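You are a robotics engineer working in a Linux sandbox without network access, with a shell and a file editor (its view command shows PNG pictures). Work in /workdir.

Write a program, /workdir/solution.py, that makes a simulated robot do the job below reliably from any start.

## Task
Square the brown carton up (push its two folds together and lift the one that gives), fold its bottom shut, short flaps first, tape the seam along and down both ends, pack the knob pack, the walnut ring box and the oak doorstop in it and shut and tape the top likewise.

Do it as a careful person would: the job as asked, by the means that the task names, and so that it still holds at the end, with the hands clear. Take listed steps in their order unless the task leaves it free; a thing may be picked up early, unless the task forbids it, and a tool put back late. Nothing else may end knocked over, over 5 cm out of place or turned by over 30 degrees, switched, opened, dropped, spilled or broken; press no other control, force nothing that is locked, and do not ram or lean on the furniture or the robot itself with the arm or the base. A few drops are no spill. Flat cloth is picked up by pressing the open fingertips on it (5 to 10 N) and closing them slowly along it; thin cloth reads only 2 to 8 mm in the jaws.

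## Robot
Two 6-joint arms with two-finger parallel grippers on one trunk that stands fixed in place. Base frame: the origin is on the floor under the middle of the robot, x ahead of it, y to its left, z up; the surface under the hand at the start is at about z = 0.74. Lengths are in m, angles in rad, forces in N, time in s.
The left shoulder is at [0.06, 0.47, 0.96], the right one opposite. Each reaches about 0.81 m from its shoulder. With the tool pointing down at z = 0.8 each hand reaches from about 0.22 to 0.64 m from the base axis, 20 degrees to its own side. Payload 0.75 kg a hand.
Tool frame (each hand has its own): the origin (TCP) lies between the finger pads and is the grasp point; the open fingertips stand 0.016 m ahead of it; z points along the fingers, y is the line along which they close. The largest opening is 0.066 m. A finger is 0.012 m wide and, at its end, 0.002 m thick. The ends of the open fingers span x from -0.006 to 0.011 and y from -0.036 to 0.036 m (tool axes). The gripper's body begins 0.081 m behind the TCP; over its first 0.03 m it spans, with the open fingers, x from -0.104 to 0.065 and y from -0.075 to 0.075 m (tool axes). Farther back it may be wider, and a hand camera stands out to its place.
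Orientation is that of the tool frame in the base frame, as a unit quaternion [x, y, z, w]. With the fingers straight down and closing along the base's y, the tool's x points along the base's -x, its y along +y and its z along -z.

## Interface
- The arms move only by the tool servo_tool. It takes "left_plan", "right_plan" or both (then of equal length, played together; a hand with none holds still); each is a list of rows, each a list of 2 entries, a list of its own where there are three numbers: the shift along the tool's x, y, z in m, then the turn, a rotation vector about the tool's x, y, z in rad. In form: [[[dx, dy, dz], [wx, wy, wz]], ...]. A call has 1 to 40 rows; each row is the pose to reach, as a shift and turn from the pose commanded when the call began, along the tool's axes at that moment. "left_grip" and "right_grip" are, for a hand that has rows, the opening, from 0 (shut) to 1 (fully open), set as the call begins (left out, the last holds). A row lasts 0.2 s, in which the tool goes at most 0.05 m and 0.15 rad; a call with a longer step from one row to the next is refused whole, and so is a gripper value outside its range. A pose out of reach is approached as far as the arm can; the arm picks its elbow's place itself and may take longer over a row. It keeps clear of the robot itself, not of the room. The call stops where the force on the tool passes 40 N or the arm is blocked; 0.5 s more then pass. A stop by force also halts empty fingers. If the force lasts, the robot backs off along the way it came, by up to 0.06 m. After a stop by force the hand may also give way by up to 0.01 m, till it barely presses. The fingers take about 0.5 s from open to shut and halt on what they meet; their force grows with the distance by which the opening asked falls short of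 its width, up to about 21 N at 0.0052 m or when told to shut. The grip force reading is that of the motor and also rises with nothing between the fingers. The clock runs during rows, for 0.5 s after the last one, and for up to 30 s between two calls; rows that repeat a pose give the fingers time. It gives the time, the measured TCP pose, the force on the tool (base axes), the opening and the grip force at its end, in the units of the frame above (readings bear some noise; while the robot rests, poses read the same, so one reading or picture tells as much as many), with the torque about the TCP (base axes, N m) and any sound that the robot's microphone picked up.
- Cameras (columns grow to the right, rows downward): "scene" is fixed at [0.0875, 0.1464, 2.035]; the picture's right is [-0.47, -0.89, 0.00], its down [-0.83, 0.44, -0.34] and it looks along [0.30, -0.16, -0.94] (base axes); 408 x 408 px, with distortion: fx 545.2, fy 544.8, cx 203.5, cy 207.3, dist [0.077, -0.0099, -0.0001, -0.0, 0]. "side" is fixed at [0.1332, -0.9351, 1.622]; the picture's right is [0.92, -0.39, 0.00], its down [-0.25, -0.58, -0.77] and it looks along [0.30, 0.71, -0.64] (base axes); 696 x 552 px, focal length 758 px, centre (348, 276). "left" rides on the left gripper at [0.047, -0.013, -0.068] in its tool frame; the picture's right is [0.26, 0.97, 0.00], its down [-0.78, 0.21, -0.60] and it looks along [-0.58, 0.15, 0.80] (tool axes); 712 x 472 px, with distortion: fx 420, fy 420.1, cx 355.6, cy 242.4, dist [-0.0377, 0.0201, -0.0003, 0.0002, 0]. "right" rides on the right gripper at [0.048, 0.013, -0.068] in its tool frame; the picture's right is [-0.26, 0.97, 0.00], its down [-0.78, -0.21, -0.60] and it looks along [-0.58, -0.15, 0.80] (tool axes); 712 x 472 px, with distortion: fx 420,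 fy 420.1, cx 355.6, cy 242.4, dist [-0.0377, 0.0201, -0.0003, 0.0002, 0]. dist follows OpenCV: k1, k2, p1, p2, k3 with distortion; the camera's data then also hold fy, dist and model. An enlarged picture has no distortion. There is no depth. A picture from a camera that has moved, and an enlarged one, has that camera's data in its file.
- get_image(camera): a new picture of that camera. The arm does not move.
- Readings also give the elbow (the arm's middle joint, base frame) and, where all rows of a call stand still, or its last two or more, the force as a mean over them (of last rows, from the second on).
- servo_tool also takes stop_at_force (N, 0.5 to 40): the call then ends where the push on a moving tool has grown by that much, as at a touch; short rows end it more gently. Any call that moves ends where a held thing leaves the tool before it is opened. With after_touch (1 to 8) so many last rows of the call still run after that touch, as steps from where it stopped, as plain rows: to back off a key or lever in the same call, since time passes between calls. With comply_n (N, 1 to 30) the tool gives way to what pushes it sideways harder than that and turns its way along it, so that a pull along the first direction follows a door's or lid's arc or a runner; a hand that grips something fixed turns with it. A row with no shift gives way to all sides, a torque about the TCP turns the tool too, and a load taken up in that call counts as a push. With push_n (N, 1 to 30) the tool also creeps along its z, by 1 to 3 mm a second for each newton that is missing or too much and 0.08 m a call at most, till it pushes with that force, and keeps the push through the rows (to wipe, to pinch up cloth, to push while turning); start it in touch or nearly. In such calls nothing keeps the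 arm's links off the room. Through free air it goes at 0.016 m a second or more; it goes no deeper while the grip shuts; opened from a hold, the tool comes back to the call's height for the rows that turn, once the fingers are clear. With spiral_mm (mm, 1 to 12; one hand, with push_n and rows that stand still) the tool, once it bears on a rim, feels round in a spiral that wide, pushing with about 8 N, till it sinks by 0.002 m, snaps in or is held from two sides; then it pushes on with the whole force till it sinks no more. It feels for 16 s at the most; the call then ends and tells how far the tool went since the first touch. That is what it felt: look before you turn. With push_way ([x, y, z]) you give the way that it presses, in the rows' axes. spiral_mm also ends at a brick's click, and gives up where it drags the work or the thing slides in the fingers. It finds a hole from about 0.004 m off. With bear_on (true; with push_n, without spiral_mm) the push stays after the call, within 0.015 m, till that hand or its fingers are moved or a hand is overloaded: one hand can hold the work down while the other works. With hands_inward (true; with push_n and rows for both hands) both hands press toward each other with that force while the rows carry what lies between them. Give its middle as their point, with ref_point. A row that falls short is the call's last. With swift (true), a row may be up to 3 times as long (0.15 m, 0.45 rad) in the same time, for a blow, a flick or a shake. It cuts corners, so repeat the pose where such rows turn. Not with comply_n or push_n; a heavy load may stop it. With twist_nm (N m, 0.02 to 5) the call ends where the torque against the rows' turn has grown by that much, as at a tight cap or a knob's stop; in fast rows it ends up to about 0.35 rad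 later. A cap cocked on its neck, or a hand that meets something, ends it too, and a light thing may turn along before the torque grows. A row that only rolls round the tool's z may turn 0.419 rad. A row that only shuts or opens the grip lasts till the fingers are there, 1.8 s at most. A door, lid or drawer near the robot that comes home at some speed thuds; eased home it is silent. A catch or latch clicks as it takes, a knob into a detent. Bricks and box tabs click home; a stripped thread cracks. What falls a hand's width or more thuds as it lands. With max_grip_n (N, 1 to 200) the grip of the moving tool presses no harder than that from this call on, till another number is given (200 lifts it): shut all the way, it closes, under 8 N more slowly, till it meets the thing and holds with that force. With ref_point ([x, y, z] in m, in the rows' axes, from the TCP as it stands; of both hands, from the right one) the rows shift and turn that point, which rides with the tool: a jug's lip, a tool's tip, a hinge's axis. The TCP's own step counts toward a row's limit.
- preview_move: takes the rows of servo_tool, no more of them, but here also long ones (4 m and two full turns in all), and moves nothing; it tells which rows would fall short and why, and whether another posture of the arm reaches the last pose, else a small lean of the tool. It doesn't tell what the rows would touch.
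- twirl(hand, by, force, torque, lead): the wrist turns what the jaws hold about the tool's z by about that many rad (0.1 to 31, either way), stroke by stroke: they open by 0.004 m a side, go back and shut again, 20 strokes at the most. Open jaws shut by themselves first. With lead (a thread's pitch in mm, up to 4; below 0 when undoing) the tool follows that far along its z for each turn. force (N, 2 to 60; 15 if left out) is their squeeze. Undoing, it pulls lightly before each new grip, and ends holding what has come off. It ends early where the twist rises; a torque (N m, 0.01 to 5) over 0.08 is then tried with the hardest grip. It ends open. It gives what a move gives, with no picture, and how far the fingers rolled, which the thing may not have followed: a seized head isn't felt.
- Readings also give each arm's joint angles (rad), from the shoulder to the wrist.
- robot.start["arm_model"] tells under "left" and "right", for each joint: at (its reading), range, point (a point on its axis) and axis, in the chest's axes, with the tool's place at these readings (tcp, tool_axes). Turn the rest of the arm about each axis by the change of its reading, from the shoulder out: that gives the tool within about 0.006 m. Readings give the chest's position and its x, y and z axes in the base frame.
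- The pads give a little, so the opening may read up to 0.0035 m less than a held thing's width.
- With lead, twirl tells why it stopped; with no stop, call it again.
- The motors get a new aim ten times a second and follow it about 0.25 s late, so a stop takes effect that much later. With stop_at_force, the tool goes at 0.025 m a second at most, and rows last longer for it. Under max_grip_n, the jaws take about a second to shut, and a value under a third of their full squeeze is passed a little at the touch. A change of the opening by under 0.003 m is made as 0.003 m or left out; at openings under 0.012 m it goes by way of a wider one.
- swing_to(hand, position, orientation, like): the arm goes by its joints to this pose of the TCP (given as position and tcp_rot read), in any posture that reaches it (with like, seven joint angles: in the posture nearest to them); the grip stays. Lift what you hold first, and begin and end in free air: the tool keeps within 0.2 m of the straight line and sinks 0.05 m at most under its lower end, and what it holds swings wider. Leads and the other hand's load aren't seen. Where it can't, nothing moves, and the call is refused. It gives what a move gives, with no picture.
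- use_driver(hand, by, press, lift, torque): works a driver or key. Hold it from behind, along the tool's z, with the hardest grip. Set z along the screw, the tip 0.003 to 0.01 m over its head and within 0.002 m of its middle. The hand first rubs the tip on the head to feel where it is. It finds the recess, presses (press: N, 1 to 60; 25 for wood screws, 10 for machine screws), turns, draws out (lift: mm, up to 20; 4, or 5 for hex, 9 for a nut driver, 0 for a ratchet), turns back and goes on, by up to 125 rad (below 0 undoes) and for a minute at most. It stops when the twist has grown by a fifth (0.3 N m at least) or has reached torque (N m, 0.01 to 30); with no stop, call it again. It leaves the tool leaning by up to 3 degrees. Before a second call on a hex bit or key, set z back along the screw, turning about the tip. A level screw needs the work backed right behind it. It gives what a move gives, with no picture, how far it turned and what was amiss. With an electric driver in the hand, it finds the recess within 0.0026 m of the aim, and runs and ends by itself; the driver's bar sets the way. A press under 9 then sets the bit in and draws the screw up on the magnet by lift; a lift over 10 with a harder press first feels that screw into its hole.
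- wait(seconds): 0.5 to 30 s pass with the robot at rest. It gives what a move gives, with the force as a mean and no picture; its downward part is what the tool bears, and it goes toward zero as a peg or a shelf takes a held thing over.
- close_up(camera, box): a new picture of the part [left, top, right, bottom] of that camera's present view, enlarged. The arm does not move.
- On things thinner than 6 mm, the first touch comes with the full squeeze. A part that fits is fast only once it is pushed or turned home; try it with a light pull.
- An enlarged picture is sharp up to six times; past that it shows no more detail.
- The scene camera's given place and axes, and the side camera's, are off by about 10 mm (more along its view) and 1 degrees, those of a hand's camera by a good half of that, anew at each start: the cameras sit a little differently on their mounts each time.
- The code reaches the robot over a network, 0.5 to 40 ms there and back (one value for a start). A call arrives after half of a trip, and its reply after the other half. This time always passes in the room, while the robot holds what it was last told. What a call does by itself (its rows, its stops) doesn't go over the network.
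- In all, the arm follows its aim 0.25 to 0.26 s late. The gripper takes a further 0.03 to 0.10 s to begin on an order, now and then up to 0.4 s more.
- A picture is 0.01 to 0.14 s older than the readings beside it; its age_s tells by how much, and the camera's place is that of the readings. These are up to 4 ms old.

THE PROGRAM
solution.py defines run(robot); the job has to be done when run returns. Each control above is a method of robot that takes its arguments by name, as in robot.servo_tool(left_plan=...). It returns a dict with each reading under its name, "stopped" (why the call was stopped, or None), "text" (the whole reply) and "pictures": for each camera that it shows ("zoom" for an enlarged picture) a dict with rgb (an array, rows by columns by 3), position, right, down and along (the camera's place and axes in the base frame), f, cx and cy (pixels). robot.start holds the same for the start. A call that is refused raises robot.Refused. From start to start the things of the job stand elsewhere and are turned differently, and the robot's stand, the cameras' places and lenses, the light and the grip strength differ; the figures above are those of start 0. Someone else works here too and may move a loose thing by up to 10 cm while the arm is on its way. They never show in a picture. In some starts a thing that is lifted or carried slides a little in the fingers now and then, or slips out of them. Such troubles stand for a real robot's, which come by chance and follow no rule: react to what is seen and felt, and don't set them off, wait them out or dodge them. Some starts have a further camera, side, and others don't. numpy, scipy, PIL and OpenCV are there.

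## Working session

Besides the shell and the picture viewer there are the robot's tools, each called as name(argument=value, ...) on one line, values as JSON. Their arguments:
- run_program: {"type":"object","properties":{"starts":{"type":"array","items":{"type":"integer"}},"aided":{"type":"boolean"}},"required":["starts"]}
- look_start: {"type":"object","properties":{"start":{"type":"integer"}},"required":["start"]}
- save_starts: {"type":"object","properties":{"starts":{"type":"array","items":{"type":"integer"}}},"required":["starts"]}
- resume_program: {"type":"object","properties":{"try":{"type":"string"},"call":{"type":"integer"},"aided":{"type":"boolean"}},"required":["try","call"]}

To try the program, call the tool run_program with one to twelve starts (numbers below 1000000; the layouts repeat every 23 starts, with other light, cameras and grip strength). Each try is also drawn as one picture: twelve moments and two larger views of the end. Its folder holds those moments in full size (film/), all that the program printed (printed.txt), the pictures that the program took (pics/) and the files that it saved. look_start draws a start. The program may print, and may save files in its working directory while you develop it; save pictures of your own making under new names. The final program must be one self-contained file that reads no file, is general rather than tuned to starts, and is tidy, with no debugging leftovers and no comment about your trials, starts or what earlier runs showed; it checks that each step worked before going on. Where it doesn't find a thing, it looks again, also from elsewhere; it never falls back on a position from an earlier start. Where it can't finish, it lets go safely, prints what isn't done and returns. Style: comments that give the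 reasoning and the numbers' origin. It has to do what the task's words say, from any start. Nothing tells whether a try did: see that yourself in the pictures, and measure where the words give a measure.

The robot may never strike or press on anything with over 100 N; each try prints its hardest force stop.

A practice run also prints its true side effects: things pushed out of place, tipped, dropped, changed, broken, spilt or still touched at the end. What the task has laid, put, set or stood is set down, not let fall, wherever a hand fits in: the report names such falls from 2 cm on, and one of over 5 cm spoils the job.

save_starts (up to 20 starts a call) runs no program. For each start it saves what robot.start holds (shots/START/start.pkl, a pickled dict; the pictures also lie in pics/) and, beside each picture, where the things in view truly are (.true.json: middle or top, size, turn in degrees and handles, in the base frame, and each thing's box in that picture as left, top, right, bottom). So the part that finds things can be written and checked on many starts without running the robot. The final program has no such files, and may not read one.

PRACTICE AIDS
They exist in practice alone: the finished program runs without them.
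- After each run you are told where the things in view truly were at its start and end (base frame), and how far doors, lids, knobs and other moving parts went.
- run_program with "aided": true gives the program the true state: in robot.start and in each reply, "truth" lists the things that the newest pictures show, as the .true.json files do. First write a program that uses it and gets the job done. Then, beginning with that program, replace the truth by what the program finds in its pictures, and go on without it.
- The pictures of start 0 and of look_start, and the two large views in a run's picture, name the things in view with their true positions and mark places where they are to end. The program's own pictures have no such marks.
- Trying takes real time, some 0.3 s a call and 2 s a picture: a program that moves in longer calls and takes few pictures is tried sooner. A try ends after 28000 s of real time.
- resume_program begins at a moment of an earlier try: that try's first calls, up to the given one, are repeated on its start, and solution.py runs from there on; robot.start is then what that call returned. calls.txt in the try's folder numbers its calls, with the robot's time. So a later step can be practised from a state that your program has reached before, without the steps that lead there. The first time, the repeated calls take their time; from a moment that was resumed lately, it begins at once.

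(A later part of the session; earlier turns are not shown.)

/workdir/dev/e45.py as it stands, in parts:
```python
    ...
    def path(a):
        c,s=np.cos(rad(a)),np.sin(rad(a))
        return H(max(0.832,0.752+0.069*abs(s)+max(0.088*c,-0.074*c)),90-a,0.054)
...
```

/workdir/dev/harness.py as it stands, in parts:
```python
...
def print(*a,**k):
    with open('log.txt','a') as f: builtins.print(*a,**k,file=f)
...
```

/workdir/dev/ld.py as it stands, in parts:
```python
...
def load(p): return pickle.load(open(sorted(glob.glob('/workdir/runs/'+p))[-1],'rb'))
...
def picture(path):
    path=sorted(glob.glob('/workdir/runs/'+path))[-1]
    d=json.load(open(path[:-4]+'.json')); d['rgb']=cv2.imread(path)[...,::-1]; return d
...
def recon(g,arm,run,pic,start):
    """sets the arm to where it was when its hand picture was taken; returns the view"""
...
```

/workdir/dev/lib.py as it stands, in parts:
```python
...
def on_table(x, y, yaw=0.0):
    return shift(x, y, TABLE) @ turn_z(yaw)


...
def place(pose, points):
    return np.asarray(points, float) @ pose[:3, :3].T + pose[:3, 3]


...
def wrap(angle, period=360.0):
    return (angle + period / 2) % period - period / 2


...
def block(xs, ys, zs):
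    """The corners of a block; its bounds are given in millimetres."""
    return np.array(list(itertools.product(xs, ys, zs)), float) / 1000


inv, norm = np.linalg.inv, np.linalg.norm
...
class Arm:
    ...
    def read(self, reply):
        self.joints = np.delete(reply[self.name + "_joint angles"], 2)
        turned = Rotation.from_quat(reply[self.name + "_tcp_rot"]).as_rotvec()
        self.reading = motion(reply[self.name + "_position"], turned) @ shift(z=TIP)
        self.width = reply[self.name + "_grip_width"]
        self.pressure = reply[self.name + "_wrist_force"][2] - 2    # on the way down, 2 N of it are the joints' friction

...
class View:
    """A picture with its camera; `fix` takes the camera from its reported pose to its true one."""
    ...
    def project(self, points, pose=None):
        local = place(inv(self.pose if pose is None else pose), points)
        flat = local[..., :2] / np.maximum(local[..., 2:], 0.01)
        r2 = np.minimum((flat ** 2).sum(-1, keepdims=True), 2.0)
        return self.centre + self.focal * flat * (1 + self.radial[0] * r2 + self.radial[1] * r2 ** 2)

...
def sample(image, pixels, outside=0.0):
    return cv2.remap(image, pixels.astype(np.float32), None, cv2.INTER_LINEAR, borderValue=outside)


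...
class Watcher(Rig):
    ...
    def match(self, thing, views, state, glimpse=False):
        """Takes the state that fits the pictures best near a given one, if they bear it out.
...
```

```bash
cd /workdir; cat dev/harness.py dev/full.py dev/build.sh dev/lg.sh; ls runs | tail -30
```

```text
# ================= development harness (not part of the final program) =================
import pickle, os, time, traceback
np.set_printoptions(precision=4, suppress=True, linewidth=200)
import sys,types
def _reg():
    m=types.ModuleType(__name__); m.__dict__.update(globals()); sys.modules[__name__]=m
class Spy:
    def __init__(s,r,n=0): s.r=r; s.n=n; s.start=r.start; s.Refused=r.Refused; s.last=r.start; s.T={}; s.note(r.start); s.g=None
    def note(s,r):
        s.last=r
        for t in r.get('truth',[]): s.T[t['name']]=dict(t,n=s.n)
    def __getattr__(s,name):
        def f(**k):
            r=getattr(s.r,name)(**k); s.n+=1; _trace(s,name,k,r); s.note(r)
            if r.get('stopped'): print(s.n,'STOP',r['stopped'][:110])
            if r.get('sound'): print(s.n,'SOUND',r['sound'])
            return r
        return f
    def car(s,tag=''):
        T={t['name'].replace('brown carton','').strip():t for t in s.last.get('truth',[]) if 'brown carton' in t['name']}
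        c=T.get(''); w=T.get('left wall') or T.get('right wall') or {}
        print(s.n,tag,':',*((*np.int32(np.round(np.array(c['centre'])*1e3)),int(c['yaw']),c['tilt']) if c else ()),'W',w.get('now'),' '.join(''.join(x[0] for x in n.split()[:2])+f"{t['now']:.0f}" for n,t in sorted(T.items(),key=lambda a:a[0].split()[1:]+[a[0]]) if 'flap' in n and abs(t['now'])>2),end='')
def dump(obj,f):
    _reg(); r=obj.robot; obj.robot=None
    try: pickle.dump(obj,open(f,'wb'))
    finally: obj.robot=r
def load(f,robot=None):
    _reg(); o=pickle.load(open(f,'rb')); o.robot=robot; return o
_play=Mover.play
def _dplay(s,postures,**k):
    n0=s.robot.n
    try: _play(s,postures,**k)
    except Failed as e:
        print(s.robot.n,'PLAY',str(e)[:130])
        if 'row' in str(e) and 'force' not in str(e):
            for a,P in postures.items():
                P=np.array(P); i=np.argmin([distance(a.nominal(q),a.reading)[1]+5*distance(a.nominal(q),a.reading)[0] for q in P]); print('   ',a.name,i,len(P),'plan',P[i],'read',a.joints)
        raise
Mover.play=_dplay
QUIET=False
def _note(s,thing,views,state,support,in_sight):
    R=s.robot; n={'carton':'brown carton','tape gun':'red tape gun'}.get(thing.name,thing.name); t=R.T.get(n)
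    if not(QUIET and support>=.8 and in_sight>=.35): print(R.n,'see',thing.name[:6],np.round(state[:2]*1e3).astype(int),np.round(state[2:]).astype(int),'%.2f %.2f'%(support,in_sight),'|',t and (t['centre'][:2],t['yaw']) if t and t['n']>=R.n-1 else '')
    for i,v in enumerate(views):
        im=np.uint8(np.clip(v.rgb,0,255)).copy()
        for q in thing.solids(state): cv2.polylines(im,[cv2.convexHull(np.int32(v.project(q)*16))],True,(0,255,0) if support>=.7 and in_sight>=.25 else (255,0,0),1,cv2.LINE_AA,4)
        cv2.putText(im,f'{R.n} {support:.2f}',(4,22),0,0.8,(0,0,255),2); cv2.imwrite(f'see_{R.n:03d}_{i}.jpg',im[...,::-1])
Watcher.note=_note
def _dbg(s,*a):
    R=s.robot
    if isinstance(a[0],str) and a[0]=='seat':
        print(R.n,'hold',a[0][:4],np.r_[a[1][:3]*1e3,np.degrees(a[1][3:])].round().astype(int),'%.2f'%a[2],['%.3f'%h.width for h in s.arms]); return
    if R.aided and not any(t["name"]=="brown carton" for t in R.last.get("truth",[])): R.get_image(camera="scene")
    R.car(' '.join(str(np.round(x).astype(int) if isinstance(x,list) else x) for x in a if isinstance(x,(str,int,float)) or isinstance(x,list) and len(x)==3))
    for h in s.arms: print(' |',h.name[0],*((h.goal-h.pose)[:3,3]*1e3).round().astype(int),'w%.0f'%(h.width*1e3),end='')
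    print()
Job.debug=_dbg
def begin(robot,res=None):
    R=Spy(robot,res[1] if res else 0); R.aided='truth' in robot.start
    R.g=load(f'/workdir/runs/{res[0]}/at_{res[1]}.pkl',R) if res else Job(R)
    return R.g
def mark(g,tag):
    print('==',tag,g.robot.n); dump(g,f'at_{g.robot.n}.pkl')
SHOT=[0]
def shot(g,tag,point=None,size=0.4,side=True,hand=None):
    """debug pictures: scene zoom and side zoom about a point"""
    R=g.robot; point=np.array(point if point is not None else (*g.carton.state[:2],0.84)); ims=[]
    ims.append(g.zoom(point,size).rgb)
    if side and 'side' in R.start['pictures']:
        v=View(R.start['pictures']['side'],np.eye(4)); h=size/2/v.pixel_size(point); u,w=np.clip(v.project(point),h,v.size-h)
        ims.append(R.close_up(camera='side',box=[int(u-h),int(w-h),int(u+h),int(w+h)])['pictures']['zoom']['rgb'])
    if hand: ims.append(R.get_image(camera=hand)['pictures'][hand]['rgb'])
    for i,im in enumerate(ims):
        im=np.uint8(np.clip(im,0,255)).copy(); cv2.putText(im,f'{R.n} {tag}',(4,26),0,0.9,(255,0,0),2); cv2.imwrite(f'shot_{R.n:03d}_{i}.jpg',im[...,::-1])
def guarded(f):
    def run(robot):
        try: f(robot)
        except Exception:
            t=traceback.format_exc().splitlines(); print('\n'.join([l.strip()[20:] for l in t if l.strip().startswith('File')][-5:]+t[-1:]))
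        robot.close_up(camera='scene',box=[0,0,20,20])
    return run
TRACE=[False]
_play2=Mover.play
def _tplay(s,postures,**k):
    try: _play2(s,postures,**k)
    finally:
        if TRACE[0]:
            L=s.robot.last
            print(s.robot.n,*[f"{h.name[0]} {(h.pose[:3,3]*1e3).round().astype(int)} c{((h.command-h.reading)[:3,3]*1e3).round().astype(int)} F{np.round(L[h.name+'_wrist_force']).astype(int)}".replace('  ',' ').replace('[ ','[') for h in postures])
Mover.play=_tplay
_dbg0=Job.debug
def _dbg2(s,*a):
    if isinstance(a[0],str) and a[0]=='tape':
        print(s.robot.n,'tape %.2f'%a[1],np.round(np.array(a[2])*1e3))
        for i,v in enumerate(a[3]): cv2.imwrite(f'tape_{s.robot.n:04d}_{i}.jpg',np.uint8(np.clip(v.rgb,0,255))[...,::-1])
    elif VERB[0] or (isinstance(a[0],str) and a[0] in KEY): _dbg0(s,*a)
VERB=[True]; KEY=set()
Job.debug=_dbg2
def flow(g,first=0,last=99,tries=4):
    steps=[("cal",g.calibrate),("survey",g.survey),("square",g.square_up),("stand",g.stand_up),("bottom",g.shut),("over",g.turn_over)]+[(n,partial(lambda n:g.pack(next(i for i in g.items if n in i.name)),n)) for n in("knob","doorstop","ring")]+[("top",g.shut)]
    for name,step in steps[first:last]:
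        if not any(g.succeeds(step) for _ in range(tries)): print('NOT DONE',name); return
        mark(g,name)
import builtins
def print(*a,**k):
    with open('log.txt','a') as f: builtins.print(*a,**k,file=f)
_succ=Job.succeeds
def _dsucc(s,step,*a):
    def wrapped(*a):
        try: step(*a)
        except Exception as e:
            t=traceback.extract_tb(e.__traceback__); print(s.robot.n,'FAIL','>'.join(f.name for f in t[1:] if f.name[0] not in '_<' and f.name not in('play','move','stay'))[:110],':',str(e)[:100])
            try: shot(s,'fail',size=0.6,side=False)
            except Exception: pass
            raise
    return _succ(s,wrapped,*a)
Job.succeeds=_dsucc
_lg=Job.let_go
def _dlg(s):
    try: _lg(s)
    except Exception as e:
        print(s.robot.n,'FAIL let_go','>'.join(f.name for f in traceback.extract_tb(e.__traceback__)[1:] if f.name[0] not in '_<')[:80],str(e)[:100]); raise
Job.let_go=_dlg
def _trace(s,name,k,r):
    g=getattr(s,'g',None)
    with open('trace.txt','a') as f:
        fr=[x.name for x in traceback.extract_stack()[::-1] if x.name not in('play','move','stay','_dplay','_tplay','f','_trace','<dictcomp>','<genexpr>')][:2]
        o=[str(s.n),name[:5],'<'.join(fr)]
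        if g and name=='servo_tool':
            for h in g.arms:
                if h.name+'_plan' in k:
                    j=np.delete(r[h.name+'_joint angles'],2); p=h.actual(j)[:3,3]
                    o.append(f"{h.name[0]} {(p*1e3).round().astype(int)} c{((place(h.command@shift(z=-TIP)@motion(*k[h.name+'_plan'][-1]),(0,0,TIP))-h.nominal(j)[:3,3])*1e3).round().astype(int)} F{np.round(r[h.name+'_wrist_force']).astype(int)} w{r[h.name+'_grip_width']*1e3:.0f}")
        for t in r.get('truth',[]):
            if t['name'] in('brown carton','knob pack','walnut ring box','oak doorstop','red tape gun'):
                old=s.T.get(t['name']); c=np.array(t['centre'])
                if old is None or norm(c-old['centre'])>0.008: o.append(f"[{t['name'].split()[-1]} {(c*1e3).round().astype(int)} {t['yaw']:.0f} t{t.get('tilt',0):.0f}]")
        builtins.print(' '.join(' '.join(o).split()).replace('[ ','['),file=f)
@guarded
def run(robot):
    global QUIET; QUIET=False
    flow(begin(robot),tries=3)
#!/bin/bash
# build.sh [exp.py]: solution.py = src + harness + experiment; without arguments the final program
cd /workdir
cat src/*.py > dev/lib.py
if [ $# -gt 0 ]; then cat src/*.py dev/harness.py "$@" > solution.py; else cat src/*.py > solution.py; fi
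python3 -m py_compile solution.py
#!/bin/bash
# lg.sh n [pattern]: key lines of the logs of the last n runs
cd /workdir/runs; for d in $(ls | sort -n | tail -${1:-1}); do echo "## $d $(grep '^==' $d/log.txt | tr -d '=' | tr '\n' ' ')"; grep -E "${2:-FAIL|STOP|SOUND|NOT DONE|tape |Error|line }" $d/log.txt | cut -c1-150 | head -${3:-14}; done
094_start24
094_start25
094_start26
094_start27
094_start28
094_start7
095_start14
095_start20
095_start21
095_start23
095_start24
095_start25
095_start28
095_start29
095_start30
095_start31
095_start32
095_start7
096_start21
096_start23
096_start28
096_start32
096_start33
096_start34
096_start35
096_start36
096_start37
096_start38
096_start39
096_start40
```

```bash
cd /workdir; cat src/b_view.py src/d_things.py
```

```text
# ---------------------------------------------------------------------------------------- pictures

# The part of the table that the job's things stand on; much of it is bare at any time.
TABLE_PATCH = np.dstack([*np.meshgrid(np.linspace(0.3, 0.6, 60), np.linspace(-0.55, 0.25, 160)),
                         np.full((160, 60), TABLE)])


class View:
    """A picture with its camera; `fix` takes the camera from its reported pose to its true one."""

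    def __init__(self, picture, fix, tint=None, hidden=()):
        self.rgb = cv2.GaussianBlur(picture["rgb"].astype(np.float32), (0, 0), 0.8)
        axes = np.column_stack([picture["right"], picture["down"], picture["along"]])
        self.reported = motion(picture["position"], Rotation.from_matrix(axes).as_rotvec())
        self.pose = fix @ self.reported
        self.focal = np.array([picture["f"], picture.get("fy", picture["f"])])
        self.centre = np.array([picture["cx"], picture["cy"]])
        self.radial = picture.get("dist", (0, 0))[:2]
        self.size = np.array(self.rgb.shape[1::-1])
        self.hidden = [solid for solid in hidden if place(inv(self.pose), solid)[:, 2].min() > 0.02]

        # Log ratios of the channels, taken from those of the grey table, cancel colour cast and shadows.
        red, green, blue = np.log(self.rgb + 8).transpose(2, 0, 1)
        tones = np.dstack([green, red - blue, red - green])
        pixels = self.project(TABLE_PATCH)
        ground = sample(tones, pixels)[self.shows(pixels)]
        ground = ground if len(ground) > 50 else tones[::8, ::8].reshape(-1, 3)
        ground = ground[ground[:, 0] > np.percentile(ground[:, 0], 85) - 0.5]
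        apart = np.abs(ground[:, 1] - (np.percentile(ground[:, 1], 25) if tint is None else tint[0]))
        ground = np.median(ground[apart <= apart.min() + 0.06], axis=0)
        self.tint = ground[1:] if tint is None else tint
        self.light, self.warm, self.red = (tones - np.float32([ground[0], *self.tint])).transpose(2, 0, 1)

    def project(self, points, pose=None):
        local = place(inv(self.pose if pose is None else pose), points)
        flat = local[..., :2] / np.maximum(local[..., 2:], 0.01)
        r2 = np.minimum((flat ** 2).sum(-1, keepdims=True), 2.0)
        return self.centre + self.focal * flat * (1 + self.radial[0] * r2 + self.radial[1] * r2 ** 2)

    def shows(self, pixels, margin=3):
        return np.all((pixels >= margin) & (pixels < self.size - margin), axis=-1)

    def pixel_size(self, point):
        return place(inv(self.pose), point)[..., 2] / self.focal[0]

    def onto(self, points, height):
        """Where the lines of sight through points meet a level plane."""
        rays = points - self.pose[:3, 3]
        return self.pose[:3, 3] + rays * ((height - self.pose[2, 3]) / rays[..., 2:])

    def mask(self, solids):
        """Which pixels lie within the outline of any of the convex solids."""
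        mask = np.zeros(self.rgb.shape[:2], np.uint8)
        for solid in solids:
            cv2.fillConvexPoly(mask, cv2.convexHull(np.int32(self.project(solid) * 16)), 1, shift=4)
        return mask

    def covers(self, solids, pixels):
        return sample(self.mask(solids), pixels[None])[0] > 0


def sample(image, pixels, outside=0.0):
    return cv2.remap(image, pixels.astype(np.float32), None, cv2.INTER_LINEAR, borderValue=outside)


class Edges:
    """Points on the outline of convex solids, each matched to the place nearby where a field drops.

    A field is a picture that is about 1 on the thing looked for and about 0 on the table.
    """

    def __init__(self, view, field, solids, reach, hidden=()):
        corners = np.vstack(solids)
        pixels = view.project(corners)
        scale = view.pixel_size(corners.mean(0))
        shares, normals, start = [], [], 0
        for solid in solids:
            hull = start + cv2.convexHull(pixels[start:start + len(solid)].astype(np.float32),
                                          returnPoints=False).ravel()
            for a, b in zip(hull, np.roll(hull, -1)):
                along = pixels[b] - pixels[a]
                count = min(int(norm(along) * scale / 0.003 + 0.7), 200)
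                for t in (np.arange(count) + 0.5) / max(count, 1):
                    shares.append(np.bincount([a, b], [1 - t, t], len(corners)))
                    normals.append(np.array([along[1], -along[0]]) / norm(along))
            start += len(solid)
        shares, normals = np.array(shares), np.array(normals)
        points = view.project(shares @ corners)
        beside = points + normals * max(0.002 / scale, 3)
        outline = ~view.covers(solids, beside)
        free = outline & view.shows(points, 6) & ~view.covers([*view.hidden, *hidden], beside)
        self.expected, self.in_sight = int(free.sum()), free.sum() / max(outline.sum(), 1)

        # The drop across 3 pixels to either side, at each offset along the outward normal.
        offsets = np.arange(-int(reach / scale) - 5, int(reach / scale) + 6)
        lines = points[:, None] + offsets[:, None] * normals[:, None]
        aside = normals[:, None, ::-1] * (1.5, -1.5)
        profile = sum(sample(field, lines + k * aside, np.nan) for k in (-1, 0, 1)) / 3
        drop = np.nan_to_num(cv2.filter2D(profile, -1, np.array([[1, 2, 2, 0, -2, -2, -1]]) / 5))
        weight = 1 - 0.5 * (offsets / offsets[-1]) ** 2
        best = 4 + np.argmax((drop * weight)[:, 4:-4], axis=1)
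        before, peak, after = (drop[np.arange(len(best)), best + k] for k in (-1, 0, 1))
        keep = free & (peak > 0.2) & (peak >= np.maximum(before, after))
        offset = offsets[best] + 0.5 * (after - before) / np.maximum(2 * peak - before - after, 1e-6)
        self.view, self.scale = view, scale
        self.shares, self.normals = shares[keep], normals[keep]
        self.found = (points + offset[:, None] * normals)[keep]

    def gaps(self, solids, camera=None):
        """How far the solids' outline lies from the edges found, in millimetres."""
        pixels = self.view.project(self.shares @ np.vstack(solids), camera)
        return ((pixels - self.found) * self.normals).sum(1) * self.scale * 1000

    def support(self, solids, within):
        """The share of the outline that lies within so many millimetres of an edge."""
        return (np.abs(self.gaps(solids)) < within).sum() / max(self.expected, 1)


def robust(gaps, scale=1.0):
    """Residuals whose squares level off, so that stray edges have little say."""
    return np.sign(gaps) * scale * np.sqrt(np.log1p((gaps / scale) ** 2))


def fit(views, field, shape, guess, spread, reaches=(0.012, 0.006, 0.003), within=2.0):
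    """Adjusts the numbers that `shape` takes until its outline lies on the pictures' edges.

    Returns them with the share of the visible outline that agrees and the share that is visible.
    """
    def residuals(steps, scale):
        solids = shape(guess + steps * spread)
        return np.concatenate([steps] + [robust(e.gaps(solids), scale) / scale for e in edges])

    steps = np.zeros(len(guess))
    for reach in reaches:
        edges = [Edges(view, field(view), shape(guess + steps * spread), reach) for view in views]
        steps = least_squares(residuals, steps, args=(300 * reach,), max_nfev=15).x
    found = guess + steps * spread
    support = np.average([e.support(shape(found), within) for e in edges], weights=[e.expected + 1 for e in edges])
    return found, support, max(e.in_sight for e in edges)


def search(view, field, solids, centre, extent, yaws, grid=0.003):
    """The best coarse match of solids, given about the origin, within an extent of a centre: (score, x, y, yaw).

    The field should be high within the solids and low in a band around them. The picture is laid out
    on a level plane for this, so that the shape looks much the same everywhere.
    """
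    corners = np.vstack(solids)
    height = centre[2] + corners[:, 2].mean()
    half = int((1.15 * norm(view.onto(corners + centre, height)[:, :2] - centre[:2], axis=1).max() + 0.015) / grid)
    play = np.int32(np.divide(extent, grid))
    xs, ys = np.meshgrid(*(centre[i] + np.arange(-half - play[i], half + play[i] + 1) * grid for i in (0, 1)))
    field = np.where(view.mask(view.hidden), 0.3, np.clip(field, 0, 1)).astype(np.float32)
    flat = sample(field, view.project(np.dstack([xs, ys, np.full_like(xs, height)])), 0.3)
    band = cv2.getStructuringElement(cv2.MORPH_ELLIPSE, (2 * int(0.008 / grid) + 1,) * 2)
    best = (-np.inf,)
    for yaw in yaws:
        mask = np.zeros((2 * half + 1,) * 2, np.float32)
        for solid in solids:
            shadow = view.onto(place(shift(*centre) @ turn_z(yaw), solid), height)[:, :2] - centre[:2]
            cv2.fillConvexPoly(mask, cv2.convexHull(np.int32((shadow / grid + half) * 16)), 1, shift=4)
        around = cv2.dilate(mask, band) - mask
        scores = cv2.matchTemplate(flat, mask / mask.sum() - around / around.sum(), cv2.TM_CCORR)
        _, top, _, spot = cv2.minMaxLoc(scores)
        best = max(best, (top, *(centre[:2] + (spot - play) * grid), yaw))
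    return best


# ------------------------------------------------------------------------------------------ things

# The carton, measured in pictures: half its length and width to the middle of the board, and so on.
HALF_LENGTH, HALF_WIDTH, WALL, FLAP, BOARD = 0.097, 0.067, 0.096, 0.066, 0.0035
HALF_FLAT = 0.1613


def card(view):
    return np.minimum(view.warm, 0.6) / 0.35


def reddish(view):
    return np.clip(view.red - 0.08, 0, 0.45) / 0.3


def orange_or_red(view):
    """For the gun on the table, where the top of its roll may glare a pale yellow or white."""
    lit = np.clip((view.light + view.red + 0.7) / 0.3, 0, 1)    # unlike the brownish floor
    return np.max([reddish(view), lit * card(view), np.clip(view.light - 0.1, 0, 0.3) / 0.25], axis=0)


def white_or_blue(view):
    return np.clip(view.light, -0.1, 0.25) / 0.35 + np.clip(-view.warm, 0, 0.6) / 0.4


class Thing:
    """Something on the table. Its state is x, y and yaw, followed by whatever else its shape takes."""

    def __init__(self, name, shape, period, state=(0.44, -0.02, 0.0), spread=(), field=card, area=(0.22, 0.3)):
        self.name, self.period, self.field = name, period, field
        self.shape = shape if callable(shape) else partial(list, shape)
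        self.state, self.spread = np.array(state, float), np.r_[0.02, 0.02, 10.0, spread]
        self.home, self.area = state[:2], area      # where to search: a centre and its extent
        self.size = 2 * norm(np.vstack(self.shape(*state[3:]))[:, :2], axis=1).max()
        self.seen = False       # it is on the table, at its state
        self.known = False      # it has been there, at least

    @property
    def pose(self):
        return on_table(*self.state[:3])

    @property
    def top(self):
        return np.vstack(self.solids())[:, 2].max()

    def facing(self, yaw):
        """Of the poses in which it looks the same, the one nearest to a yaw."""
        return on_table(*self.state[:2], yaw + wrap(self.state[2] - yaw, self.period))

    def solids(self, state=None):
        state = self.state if state is None else state
        return [place(on_table(*state[:3]), solid) for solid in self.shape(*state[3:])]


class Item(Thing):
    """A thing to pack. It is taken across its y; `off_centre` is how far along its x a grip is still safe."""

    def __init__(self, name, solid, period, off_centre, field=card):
        super().__init__(name, [solid], period, field=field)
        self.width, self.height, self.off_centre = np.ptp(solid[:, 1]), solid[:, 2].max(), off_centre
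        self.opening = min(self.width + 0.02, FULL_OPEN)

    def grip(self, turn, along, tilt, lean=0):
        """A hand's pose in the item's frame, with the fingertips at least 7 mm below its top."""
        tips = shift(along, 0, self.height - (0.013 if lean else 0.010))
        return turn_z(turn) @ tips @ turn_x(lean) @ turn_y(-tilt) @ DOWN @ shift(x=-0.0035)


def make_items():
    """In the order of packing. The doorstop's +x is its tall end."""
    wedge = np.vstack([block((-55,), (-19, 19), (0, 4)), block((35, 50), (-19, 19), (34,)),
                       block((55,), (-19, 19), (0, 28))])
    return [Item("knob pack", block((-47.5, 47.5), (-25, 25), (0, 32)), 180, 0.033, white_or_blue),
            Item("oak doorstop", wedge, 360, 0.040),
            Item("walnut ring box", block((-27, 27), (-27, 27), (0, 38)), 90, 0.012)]


def cylinder(x, y, radius, zs):
    return np.array([(x + radius * cos(a), y + radius * sin(a), z) for a in range(0, 360, 15) for z in zs]) / 1000


# The tape gun as it lies, its nose toward +x: the roll, the handle, and the middle of the roller.
GUN_SHAPE = [cylinder(38, 9, 54, (3, 53)),
             np.vstack([block((-152, -22), (-28.5, -6), (17, 39)), block((-152, -22), (-23.5, -11), (12, 44))])]
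ROLLER = np.array([0.141, -0.050, 0.029])

# Flat, the carton's x runs from the fold that stays down to the one that gives; +y is its top.
FLAT_SHAPE = [block((-161.3, 161.3), (-48, 48), (0, 9)), block((-157.6, 157.6), (-114, 114), (0, 9))]


def lying_shape(angle):
    """The carton lying on a long wall, with its short walls at an angle to that; the origin is under that wall."""
    base = block((-98.5, 98.5), (-114, 114), (0,))
    return [np.vstack([base, base + (0.134 * cos(angle), 0, 0.134 * sin(angle) + BOARD)])]


def standing_shape(rim, shear, *flaps):
    """The standing carton, with x along the seam. An upper flap stands upright at 0 degrees and is shut at 90."""
    # The boards do not meet at the corners, the flaps still less than the walls. The short flaps fold a board lower.
    low = rim - BOARD
    solids = [np.vstack([block((-95, 95), (-68.5, 68.5), (1000 * rim,)), block((-93, 93), (-68.5, 68.5), (0,)),
                         block((-98.5, 98.5), (-65, 65), (1000 * low,)), block((-98.5, 98.5), (-63, 63), (0,))])]
    creases = [(0, HALF_LENGTH, low, 63), (180, HALF_LENGTH, low, 63), (90, HALF_WIDTH, rim, 93), (270, HALF_WIDTH, rim, 93)]
    for (turn, out, height, half), angle in zip(creases, flaps):
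        solids.append(place(turn_z(turn) @ shift(out, 0, height) @ turn_y(-angle),
                            block((-1.7, 1.7), (-half, half), (0, 1000 * FLAP))))
    return [solid @ np.array([[1, 0, 0], [sin(shear), cos(shear), 0], [0, 0, 1]]) for solid in solids]


class Plan:
    """The table seen from above as a grid of 4 mm cells, for telling what is in the way."""

    CELL, ORIGIN, SHAPE = 0.004, np.array([0.1, -0.7]), (300, 175)

    @classmethod
    def points(cls):
        rows, columns = np.indices(cls.SHAPE)
        return np.dstack([cls.ORIGIN + cls.CELL * np.dstack([columns, rows]), np.full(cls.SHAPE, TABLE)])

    @classmethod
    def covered(cls, solids, below=0.045, margin=0.0):
        """The cells under those parts of convex solids that are lower than `below` over the table."""
        cells = np.zeros(cls.SHAPE, np.uint8)
        for solid in solids:
            low, high = solid[solid[:, 2] < TABLE + below], solid[solid[:, 2] >= TABLE + below, None]
            if len(low):
                cuts = low + (high - low) * (TABLE + below - low[:, 2:]) / (high[..., 2:] - low[:, 2:])
                outline = (np.vstack([low, *cuts])[:, :2] - cls.ORIGIN) / cls.CELL
                cv2.fillConvexPoly(cells, cv2.convexHull(np.int32(outline * 16)), 1, shift=4)
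        return cv2.distanceTransform(1 - cells, cv2.DIST_L2, 3) <= margin / cls.CELL if margin else cells > 0
```

```bash
cd /workdir; sed -n 95,137p src/c_cal.py; grep -n "def seat" -A32 src/f_items.py; grep -h "handle" runs/096_*/log.txt | awk '{print $3}' | sort | tr '\n' ' '
```

```text
                        and not backdrop.covers([place(pose, part) for part in HAND_BODY], tips).any()):
                    last = posture
                    yield posture
                    break

    def solve(self, coarse=False):
        """Fits arms and scene camera to the sightings and touches. Returns the share of edges that agree."""
        def unpack(x):
            eye = self.scene.reported[:3, 3]
            errors = {arm: x[6 + 9 * i:15 + 9 * i] * self.ARM_SPREAD for i, arm in enumerate(self.arms)}
            step = x[:6] * self.CAMERA_SPREAD
            return shift(*eye) @ motion(step[:3], step[3:]) @ shift(*-eye), errors

        def poses(records, errors):
            return [arm.actual(joints, errors[arm]) @ trim for arm, joints, trim, *_ in records]

        def residuals(x, scale):
            fix, errors = unpack(x)
            seen = [robust(e.gaps([place(pose, tips)], fix @ e.view.reported), scale) / scale
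                    for e, pose in zip(edges, poses(self.sightings, errors))]
            felt = [(place(pose, np.vstack(fingers(0)))[:, 2].min() - TABLE) / 0.0003
                    for pose in poses(self.touches, errors)]
            return np.concatenate([*seen, felt, x])

        tips = np.vstack(fingers(FULL_OPEN))
        for scale in [4.0] * coarse + [1.5, 0.8]:
            fix, errors = unpack(self.unknowns)
            edges = []
            for (*_, view), pose in zip(self.sightings, poses(self.sightings, errors)):
                view.pose, view.hidden = fix @ view.reported, []
                if scale > 2:   # at first the fingers may be centimetres from where they are expected
                    about = [place(pose, tip) - pose[:3, 3] for tip in fingers(FULL_OPEN)]
                    match = search(view, darkness(view), about, pose[:3, 3], (0.05, 0.05), [0], grid=0.002)
                    pose = shift(*(match[1:3] - pose[:2, 3])) @ pose
                edges.append(Edges(view, darkness(view), [place(pose, tip) for tip in fingers(FULL_OPEN)], 0.005,
                                   [place(pose, part) for part in HAND_BODY + whole_fingers(FULL_OPEN, 42)]))
            self.unknowns = least_squares(residuals, self.unknowns, args=(scale,), max_nfev=25).x
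        self.scene_fix, errors = unpack(self.unknowns)
        self.scene.pose = self.scene_fix @ self.scene.reported
        for arm in self.arms:
            arm.errors = errors[arm]
            arm.goal = shift(*-arm.lead) @ arm.actual(arm.posture)
        return np.mean([e.support([place(pose, tips)], 1.0) for e, pose in zip(edges, poses(self.sightings, errors))])
141:    def seat(self, arm, grip, shape, field, views, swivels=(0,)):
142-        """Sees how a thing sits in the fingers, where it may slide and swivel. Returns that grip and how well it fits."""
143-        def solids(x):
144-            return [place(arm.pose @ motion(x[:3], x[3:]) @ inv(grip), solid) for solid in shape]
145-
146-        spread = np.array([0.005, 0.001, 0.005, 0.02, 0.07, 0.02])
147-        found, support, _ = max((fit(views, field, solids, np.radians([0, 0, 0, 0, swivel, 0]), spread)
148-                                 for swivel in swivels), key=lambda result: result[1])
149-        self.debug("seat", found, support, (views, solids(found), arm.pose))
150-        grip = grip @ inv(motion(found[:3], found[3:])) if support > 0.55 else grip
151-        arm.load = [place(inv(grip), solid) for solid in shape]
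152-        return grip, support
153-
154-    def check_hold(self, arm, item, grip):
155-        if arm.width < 0.012:
156-            raise Failed(f"the {item.name} is not in the hand")
157-        return self.seat(arm, grip, item.shape(), item.field, [self.hand_view(arm)])[0]
158-
159-    def pick(self, item, choose):
160-        """Takes the item up as choose() has it, which returns a way and a place; returns arm, grip and that place."""
161-        def plan():
162-            chosen[:] = way, _ = choose()
163-            hand = item.pose @ way.grip
164-            return {way.arm: [self.over(hand), hand]}
165-
166-        chosen = []
167-        self.close_in(item, plan, by_hand=True, grip=item.opening / FULL_OPEN)
168-        (arm, grip), target = chosen
169-        hand = item.pose @ grip
170-        self.settle({arm: shift(z=0.028) @ hand}, step=0.015)
171-        self.settle({arm: hand}, step=0.01, within=0.0025)
172-        self.grip([arm], 0)
173-        item.seen = False
0.07 0.07 0.08 0.17 0.24 0.25 0.25 0.25 0.25 0.25 0.38 0.39 0.40 0.41 0.44 0.44 0.53 0.54 0.57 0.58 0.59 0.64 0.66 0.67 0.72 0.74 0.85 
```

```bash
cd /workdir; cat dev/ld.py; cat dev/ed.py; python3 - <<'E'
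import json,glob
t=json.load(open('shots/38/pics/000_scene.true.json')) if glob.glob('shots/38/pics/000_scene.true.json') else None
print(glob.glob('shots/38/*'),glob.glob('shots/38/pics/*'))
for x in (t if isinstance(t,list) else t.get('things',[])):
    if 'gun' in x['name']: print(x)
E
head -30 runs/096_start38/log.txt; ls runs/096_start38 runs/096_start38/pics | head -80
```

```text
import sys,pickle,glob,time; sys.path.insert(0,'/workdir/dev')
import lib; from lib import *
sys.modules['<run_path>']=lib
np.set_printoptions(precision=3, suppress=True, linewidth=200)
def load(p): return pickle.load(open(sorted(glob.glob('/workdir/runs/'+p))[-1],'rb'))
def tile(ims,cols,w):
    ims=[cv2.resize(np.uint8(np.clip(i,0,255)),(w,int(w*ims[0].shape[0]/ims[0].shape[1])),interpolation=cv2.INTER_AREA) for i in ims]
    ims+=[ims[0]*0]*(-len(ims)%cols)
    cv2.imwrite('/workdir/dev/m.png',np.vstack([np.hstack(ims[i:i+cols]) for i in range(0,len(ims),cols)])[...,::-1])
def draw(view,solids,found=(),k=1,col=(0,255,0),im=None):
    im=cv2.resize(view.rgb,None,fx=k,fy=k,interpolation=cv2.INTER_CUBIC).clip(0,255).astype(np.uint8) if im is None else im
    for s in solids: cv2.polylines(im,[cv2.convexHull(np.int32(((view.project(s)+.5)*k-.5)*16))],True,col,1,cv2.LINE_AA,4)
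    for p in found: cv2.circle(im,tuple(np.int32((p+.5)*k)),1,(255,0,0),-1)
    return im
import json
def picture(path):
    path=sorted(glob.glob('/workdir/runs/'+path))[-1]
    d=json.load(open(path[:-4]+'.json')); d['rgb']=cv2.imread(path)[...,::-1]; return d
def campose(p):
    P=shift(*p['position']); P[:3,:3]=Rotation.from_matrix(np.column_stack([p['right'],p['down'],p['along']])).as_matrix(); return P
def recon(g,arm,run,pic,start):
    """sets the arm to where it was when its hand picture was taken; returns the view"""
    S=pickle.load(open(f'/workdir/shots/{start}/start.pkl','rb')); a0=Arm(arm.name,S)
    mount=inv(a0.reading)@campose(S['pictures'][arm.name]); p=picture(f'{run}/pics/{pic}_{arm.name}.png')
    arm.reading=campose(p)@inv(mount); sol=a0.solutions(arm.reading)
    arm.joints=min(sol,key=lambda q:np.abs(q[3])+10*np.any((q<a0.limits[:,0]-.03)|(q>a0.limits[:,1]+.03)))
    class R: get_image=staticmethod(lambda camera:{'pictures':{camera:p}})
    g.robot=R; return g.hand_view(arm)
def sub(f,a,b):
    f='/workdir/src/'+f; s=open(f).read(); assert s.count(a)==1,(f,a,s.count(a)); open(f,'w').write(s.replace(a,b))
def between(f,a,b,new):
    f='/workdir/src/'+f; s=open(f).read(); assert s.count(a)==1,(f,a,s.count(a)); i=s.index(a); j=s.index(b,i) if b else len(s); open(f,'w').write(s[:i]+new+s[j:])
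['shots/38/start.pkl', 'shots/38/pics'] ['shots/38/pics/000_scene.png', 'shots/38/pics/000_left.json', 'shots/38/pics/000_left.png', 'shots/38/pics/000_side.true.json', 'shots/38/pics/000_scene.json', 'shots/38/pics/000_scene.true.json', 'shots/38/pics/000_right.true.json', 'shots/38/pics/000_right.png', 'shots/38/pics/000_left.true.json', 'shots/38/pics/000_side.json', 'shots/38/pics/000_right.json', 'shots/38/pics/000_side.png']
== cal 56
58 see carton [ 461 -180] [78] 0.96 1.00 | ([0.475, -0.118], -103.0)
60 see tape g [ 467 -437] [18] 0.85 1.00 | ([0.466, -0.438], 18.0)
60 handle 0.25 : 475 -118 742 -103 0 W None  | l -1 -1 10 w66 | r 1 -2 5 w66
62 see tape g [443 109] [9] 0.15 1.00 | ([0.466, -0.438], 18.0)
64 see tape g [ 467 -437] [18] 0.82 1.00 | ([0.466, -0.438], 18.0)
64 handle 0.24 : 475 -118 742 -103 0 W None  | l -1 -1 10 w66 | r 1 -2 5 w66
69 see tape g [ 457 -441] [18] 0.59 0.96 | ([0.466, -0.438], 18.0)
72 see tape g [ 594 -651] [90] 0.29 0.97 | ([0.466, -0.438], 18.0)
75 see tape g [ 543 -425] [156] 0.85 0.87 | ([0.466, -0.438], 18.0)
75 handle 0.07 : 475 -118 742 -103 0 W None  | l -2 -1 10 w66 | r -1 -1 1 w66
78 see tape g [331  -8] [65] 0.05 0.75 | ([0.466, -0.438], 18.0)
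78 FAIL survey>find : the tape gun is not to be seen
Trouble: the tape gun is not to be seen
81 see carton [ 461 -180] [78] 0.98 1.00 | ([0.475, -0.118], -103.0)
83 see tape g [ 467 -437] [18] 0.84 1.00 | ([0.466, -0.438], 18.0)
83 handle 0.25 : 475 -118 742 -103 0 W None  | l -2 -1 10 w66 | r -1 -1 3 w66
85 see tape g [446  99] [5] 0.15 1.00 | ([0.466, -0.438], 18.0)
87 see tape g [ 467 -437] [18] 0.83 1.00 | ([0.466, -0.438], 18.0)
87 handle 0.25 : 475 -118 742 -103 0 W None  | l -2 -1 10 w66 | r -1 -1 3 w66
90 see tape g [ 456 -441] [18] 0.61 0.97 | ([0.466, -0.438], 18.0)
93 see tape g [ 594 -651] [90] 0.29 0.97 | ([0.466, -0.438], 18.0)
96 see tape g [ 544 -425] [156] 0.81 0.87 | ([0.466, -0.438], 18.0)
96 handle 0.08 : 475 -118 742 -103 0 W None  | l -2 -1 10 w66 | r -1 -1 2 w66
99 see tape g [332  -9] [64] 0.06 0.75 | ([0.466, -0.438], 18.0)
99 FAIL survey>find : the tape gun is not to be seen
Trouble: the tape gun is not to be seen
102 see carton [ 461 -180] [78] 0.96 1.00 | ([0.475, -0.118], -103.0)
104 see tape g [ 467 -437] [18] 0.83 1.00 | ([0.466, -0.438], 18.0)
104 handle 0.25 : 475 -118 742 -103 0 W None  | l -1 -1 10 w66 | r 0 -1 3 w66
runs/096_start38:
at_56.pkl
calls.txt
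film
film.png
log.txt
pics
printed.txt
see_058_0.jpg
see_060_0.jpg
see_062_0.jpg
see_064_0.jpg
see_069_0.jpg
see_072_0.jpg
see_075_0.jpg
see_078_0.jpg
see_081_0.jpg
see_083_0.jpg
see_085_0.jpg
see_087_0.jpg
see_090_0.jpg
see_093_0.jpg
see_096_0.jpg
see_099_0.jpg
see_102_0.jpg
see_104_0.jpg
see_106_0.jpg
see_108_0.jpg
see_111_0.jpg
see_114_0.jpg
see_117_0.jpg
see_120_0.jpg
shot_079_0.jpg
shot_100_0.jpg
shot_121_0.jpg
solution.py
trace.txt

runs/096_start38/pics:
000_left.json
000_left.png
000_right.json
000_right.png
000_scene.json
000_scene.png
000_side.json
000_side.png
002_scene.json
002_scene.png
005_left.json
005_left.png
008_zoom.json
008_zoom.png
013_zoom.json
013_zoom.png
016_zoom.json
016_zoom.png
019_zoom.json
019_zoom.png
021_zoom.json
021_zoom.png
024_zoom.json
024_zoom.png
030_zoom.json
030_zoom.png
033_zoom.json
033_zoom.png
036_zoom.json
036_zoom.png
038_zoom.json
038_zoom.png
042_right.json
042_right.png
045_zoom.json
045_zoom.png
048_zoom.json
048_zoom.png
051_zoom.json
051_zoom.png
054_zoom.json
```

```bash
cd /workdir/dev; sed -n 1,60p ../src/c_cal.py | grep -n "def zoom" -A22; grep -n "def hand_view" -A10 ../src/c_cal.py; cat > hue.py <<'E'
from ld import *
import re,os
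for d in sorted(glob.glob('/workdir/runs/09[456]_*')):
    run=os.path.basename(d); st=int(run.split('start')[1])
    pk=sorted(glob.glob(d+'/at_*.pkl'),key=lambda p:int(p.split('_')[-1][:-4]))
    if not pk: continue
    try: g=pickle.load(open(pk[0],'rb'))
    except Exception as e: print(run,e); continue
    out=[]
    for l in open(d+'/log.txt'):
        m=re.match(r'(\d+) see tape g \[ *(-?\d+) +(-?\d+)\] \[ *(-?\d+)\] ([\d.]+) ([\d.]+) \| \(\[(.*), (.*)\], (.*)\)',l)
        if not m: continue
        n=int(m[1]); s=np.array([float(m[2])/1e3,float(m[3])/1e3,float(m[4])]); sup=float(m[5]); t=np.array([float(m[7]),float(m[8]),float(m[9])])
        if sup<0.6: continue
        good=norm(s[:2]-t[:2])<0.02 and abs(wrap(s[2]-t[2]))<10
        if os.path.exists(f'{d}/pics/{n:03d}_zoom.png'):
            v=View(picture(f'{run}/pics/{n:03d}_zoom.png'),g.scene_fix,g.scene.tint); k='z'
        elif os.path.exists(f'{d}/pics/{n:03d}_right.png'):
            try: v=recon(g,g.right,run,f'{n:03d}',st); k='h'
            except Exception as e: continue
        else: continue
        spots=place(on_table(*s),block(range(-140,-39,10),(-23,-17,-11),(40,)))
        px=v.project(spots)[None]
        hue=np.median(sample(2*v.red-v.warm,px)); red=np.median(sample(v.red,px))
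        out.append(f"{'' if good else 'BAD'}{k}{hue:.2f}")
    print(run,' '.join(out[:12]))
E
python3 hue.py
```

```text
33:    def zoom(self, point, size):
34-        """An enlarged scene picture of a square of the given size about a point."""
35-        half = min(size / 2 / self.scene.pixel_size(point), self.scene.size.min() / 2)
36-        u, v = np.clip(self.scene.project(point), half, self.scene.size - half)
37-        box = [int(round(edge)) for edge in (u - half, v - half, u + half, v + half)]
38-        return self.view("scene", self.robot.close_up(camera="scene", box=box)["pictures"]["zoom"], self.scene_fix)
39-
40-    def hand_view(self, arm):
41-        picture = self.robot.get_image(camera=arm.name)["pictures"][arm.name]
42-        view = self.view(arm.name, picture, arm.pose @ self.mounts[arm] @ inv(arm.reading))
43-        view.hidden += [place(arm.pose, np.vstack([tip, tip[:4] + 1.3 * (tip[4:] - tip[:4])]))
44-                        for tip in fingers(arm.width)]
45-        return view
46-
47-    def calibrate(self):
48-        """Shows each hand to the scene camera in ten postures and to its own camera, and solves for all errors."""
49-        self.swing({arm: arm.parked(arm.posture[3:]) for arm in self.arms}, grip=1.0)
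50-        backdrop = self.overview()
51-        for arm in self.arms:
52-            self.approach({arm: [shift(0.31, arm.side * 0.1 - 0.1, 0.86) @ DOWN]}, hold=2)
53-            self.measure_mount(arm)
54-            for posture in self.showing_postures(arm, backdrop):
55-                self.swing({arm: posture}, hold=2)
40:    def hand_view(self, arm):
41-        picture = self.robot.get_image(camera=arm.name)["pictures"][arm.name]
42-        view = self.view(arm.name, picture, arm.pose @ self.mounts[arm] @ inv(arm.reading))
43-        view.hidden += [place(arm.pose, np.vstack([tip, tip[:4] + 1.3 * (tip[4:] - tip[:4])]))
44-                        for tip in fingers(arm.width)]
45-        return view
46-
47-    def calibrate(self):
48-        """Shows each hand to the scene camera in ten postures and to its own camera, and solves for all errors."""
49-        self.swing({arm: arm.parked(arm.posture[3:]) for arm in self.arms}, grip=1.0)
50-        backdrop = self.overview()
094_start14 
094_start16 z0.00
094_start20 z0.00
094_start21 h0.00
094_start22 z0.00
094_start23 
094_start24 z0.00 z0.00 z0.01 h0.01
094_start25 z0.00
094_start26 z0.00
094_start27 
094_start28 
094_start7 
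095_start14 
095_start20 
095_start21 
095_start23 
095_start24 z0.00 z0.00
095_start25 z0.00
095_start28 
095_start29 
095_start30 z0.00
095_start31 
095_start32 BADz0.00
095_start7 
096_start21 z0.00 h0.00
096_start23 h0.00 z0.00
096_start28 z0.00
096_start32 z0.00
096_start33 z0.00 h0.00
096_start34 z0.00 h0.00
096_start35 
096_start36 
096_start37 z0.00 z0.00
096_start38 z0.00 z0.38 z0.30 z0.38
096_start39 z0.00 z0.00 z0.00 z0.00
096_start40 z0.00
```

```bash
cd /workdir/runs; grep -n "see tape" 096_start35/log.txt | head -5; ls 096_start35/pics | grep png | sed -n 25,60p | tr '\n' ' '; sed -n 55,66p 096_start35/calls.txt | cut -c1-120
```

```text
3:55 see tape g [ 423 -498] [10] 0.93 0.93 | 
93:292 see tape g [ 422 -501] [10] 0.96 0.47 | ([0.421, -0.497], 10.0)
113:371 see tape g [ 422 -500] [10] 0.91 0.92 | ([0.42, -0.499], 10.0)
213:667 see tape g [ 421 -503] [10] 0.98 0.48 | ([0.42, -0.499], 10.0)
233:741 see tape g [ 424 -500] [10] 0.91 0.91 | ([0.422, -0.499], 10.0)
068_zoom.png 070_zoom.png 071_zoom.png 072_zoom.png 073_zoom.png 074_zoom.png 075_zoom.png 076_zoom.png 077_zoom.png 078_zoom.png 079_zoom.png 080_scene.png 096_zoom.png 097_zoom.png 098_zoom.png 099_zoom.png 113_zoom.png 114_zoom.png 115_zoom.png 116_zoom.png 117_zoom.png 118_zoom.png 119_zoom.png 120_zoom.png 121_zoom.png 122_zoom.png 123_zoom.png 124_zoom.png 126_left.png 137_left.png 139_left.png 152_zoom.png 153_zoom.png 154_zoom.png 157_zoom.png 168_zoom.png 55 159.2 s close_up
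56 159.2 s close_up
57 159.3 s close_up
58 159.4 s close_up
59 159.5 s close_up
60 159.5 s close_up
61 159.6 s close_up
62 159.6 s get_image
63 168.2 s servo_tool
64 171.5 s servo_tool
65 173.3 s swing_to
66 180.6 s servo_tool
```

```bash
cd /workdir/runs; ls 096_start38/pics | grep png | sed -n 18,50p | tr '\n' ' '; sed -n 56,70p 096_start38/calls.txt | cut -c1-120 | tr '\n' ';'
```

```text
045_zoom.png 048_zoom.png 051_zoom.png 054_zoom.png 057_zoom.png 061_zoom.png 068_zoom.png 070_zoom.png 074_zoom.png 076_zoom.png 079_zoom.png 080_zoom.png 081_zoom.png 082_zoom.png 083_zoom.png 084_zoom.png 085_zoom.png 086_zoom.png 091_right.png 094_right.png 098_right.png 101_right.png 104_zoom.png 106_zoom.png 107_zoom.png 108_zoom.png 109_zoom.png 110_zoom.png 111_zoom.png 112_zoom.png 114_right.png 118_right.png 121_right.png 56 199.2 s servo_tool;57 201.1 s close_up;58 201.4 s close_up;59 201.5 s close_up;60 201.7 s close_up;61 201.7 s close_up;62 202.2 s close_up;63 202.2 s close_up;64 202.5 s close_up;65 206.8 s servo_tool;66 208.6 s swing_to;67 213.6 s servo_tool;68 213.6 s get_image;69 216.8 s servo_tool;70 219.8 s servo_tool;
```

```bash
cd /workdir/dev; cat >> ld.py <<'E'
def picmap(run):
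    d='/workdir/runs/'+run
    calls=[int(l.split()[0]) for l in open(d+'/calls.txt') if 'close_up' in l or 'get_image' in l]
    pics=sorted((p.split('/')[-1] for p in glob.glob(d+'/pics/*.png') if '/000_' not in p),key=lambda p:int(p.split('_')[0]))
    return dict(zip(calls,pics)) if len(calls)==len(pics) else print(run,len(calls),len(pics))
E
python3 - <<'E'
s=open('hue.py').read()
s=s.replace("    out=[]\n","    out=[]; pm=picmap(run) or {}\n")
s=s.replace("if os.path.exists(f'{d}/pics/{n:03d}_zoom.png'):","if 'zoom' in pm.get(n,''):").replace("picture(f'{run}/pics/{n:03d}_zoom.png')","picture(f'{run}/pics/{pm[n]}')")
s=s.replace("elif os.path.exists(f'{d}/pics/{n:03d}_right.png'):","elif 'right' in pm.get(n,''):").replace("f'{n:03d}',st)","pm[n].split('_')[0],st)")
open('hue.py','w').write(s)
E
python3 hue.py
```

```text
094_start14 h0.77 z0.39 h0.75 z0.38 z0.38
094_start16 z0.61 z0.62
094_start20 z0.68 h0.90 z0.68 h0.90 z0.67 z0.67
094_start21 z0.72 h0.54 z0.71 h0.60 z0.72 z0.69
094_start22 h0.85 z0.66 z0.67
094_start23 h0.66 z0.39 z0.38 z0.37 z0.37 z0.37
094_start24 z0.20 z0.19 h0.82 z0.46 h0.68 z0.48 z0.47
094_start25 h0.92 z0.00 h0.92 z0.00
094_start26 h0.86 z0.00 h0.83 z0.00
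094_start27 h0.76 z0.00 z0.00
094_start28 z0.56 z0.61 z0.60
094_start7 
095_start14 h0.76 z0.36 z0.37 h0.77 z0.36
095_start20 z0.67 h0.88 z0.67 z0.67
095_start21 z0.74
095_start23 
095_start24 z0.20 h0.78 z0.44 z0.45
095_start25 h0.92 z0.00 h0.92 z0.00
095_start28 z0.56 h0.89 z0.61 z0.60 z0.61
095_start29 h0.68 z0.00 h0.75 z0.00
095_start30 h0.80 z0.00 h0.76 z0.00
095_start31 z0.52 h0.77 z0.49
095_start32 h0.93 BADz0.00
095_start7 h0.83 z0.63 z0.62
096_start21 z0.71 h0.62 z0.67 z0.69
096_start23 h0.63 z0.40 z0.39 z0.40 z0.39 h0.63 z0.38 z0.39 z0.39 z0.39
096_start28 z0.56 z0.60 z0.61
096_start32 h0.94 z0.00 h0.95 h0.94 z0.00 h0.93
096_start33 z0.48 z0.48 h0.79 z0.52 h0.79 z0.47
096_start34 h0.73 z0.66 h0.75 z0.66
096_start35 h0.83 z0.66 h0.80 z0.66
096_start36 z0.63 h0.88 z0.62 z0.63
096_start37 z0.44 z0.45 h0.90 z0.44 z0.47
096_start38 z0.30 z0.30 z0.30 z0.31 z0.31 z0.31
096_start39 z0.71 h0.82 z0.71 h0.84 z0.71
096_start40 h0.90 z0.43 h0.89 z0.44 h0.96 z0.43
```

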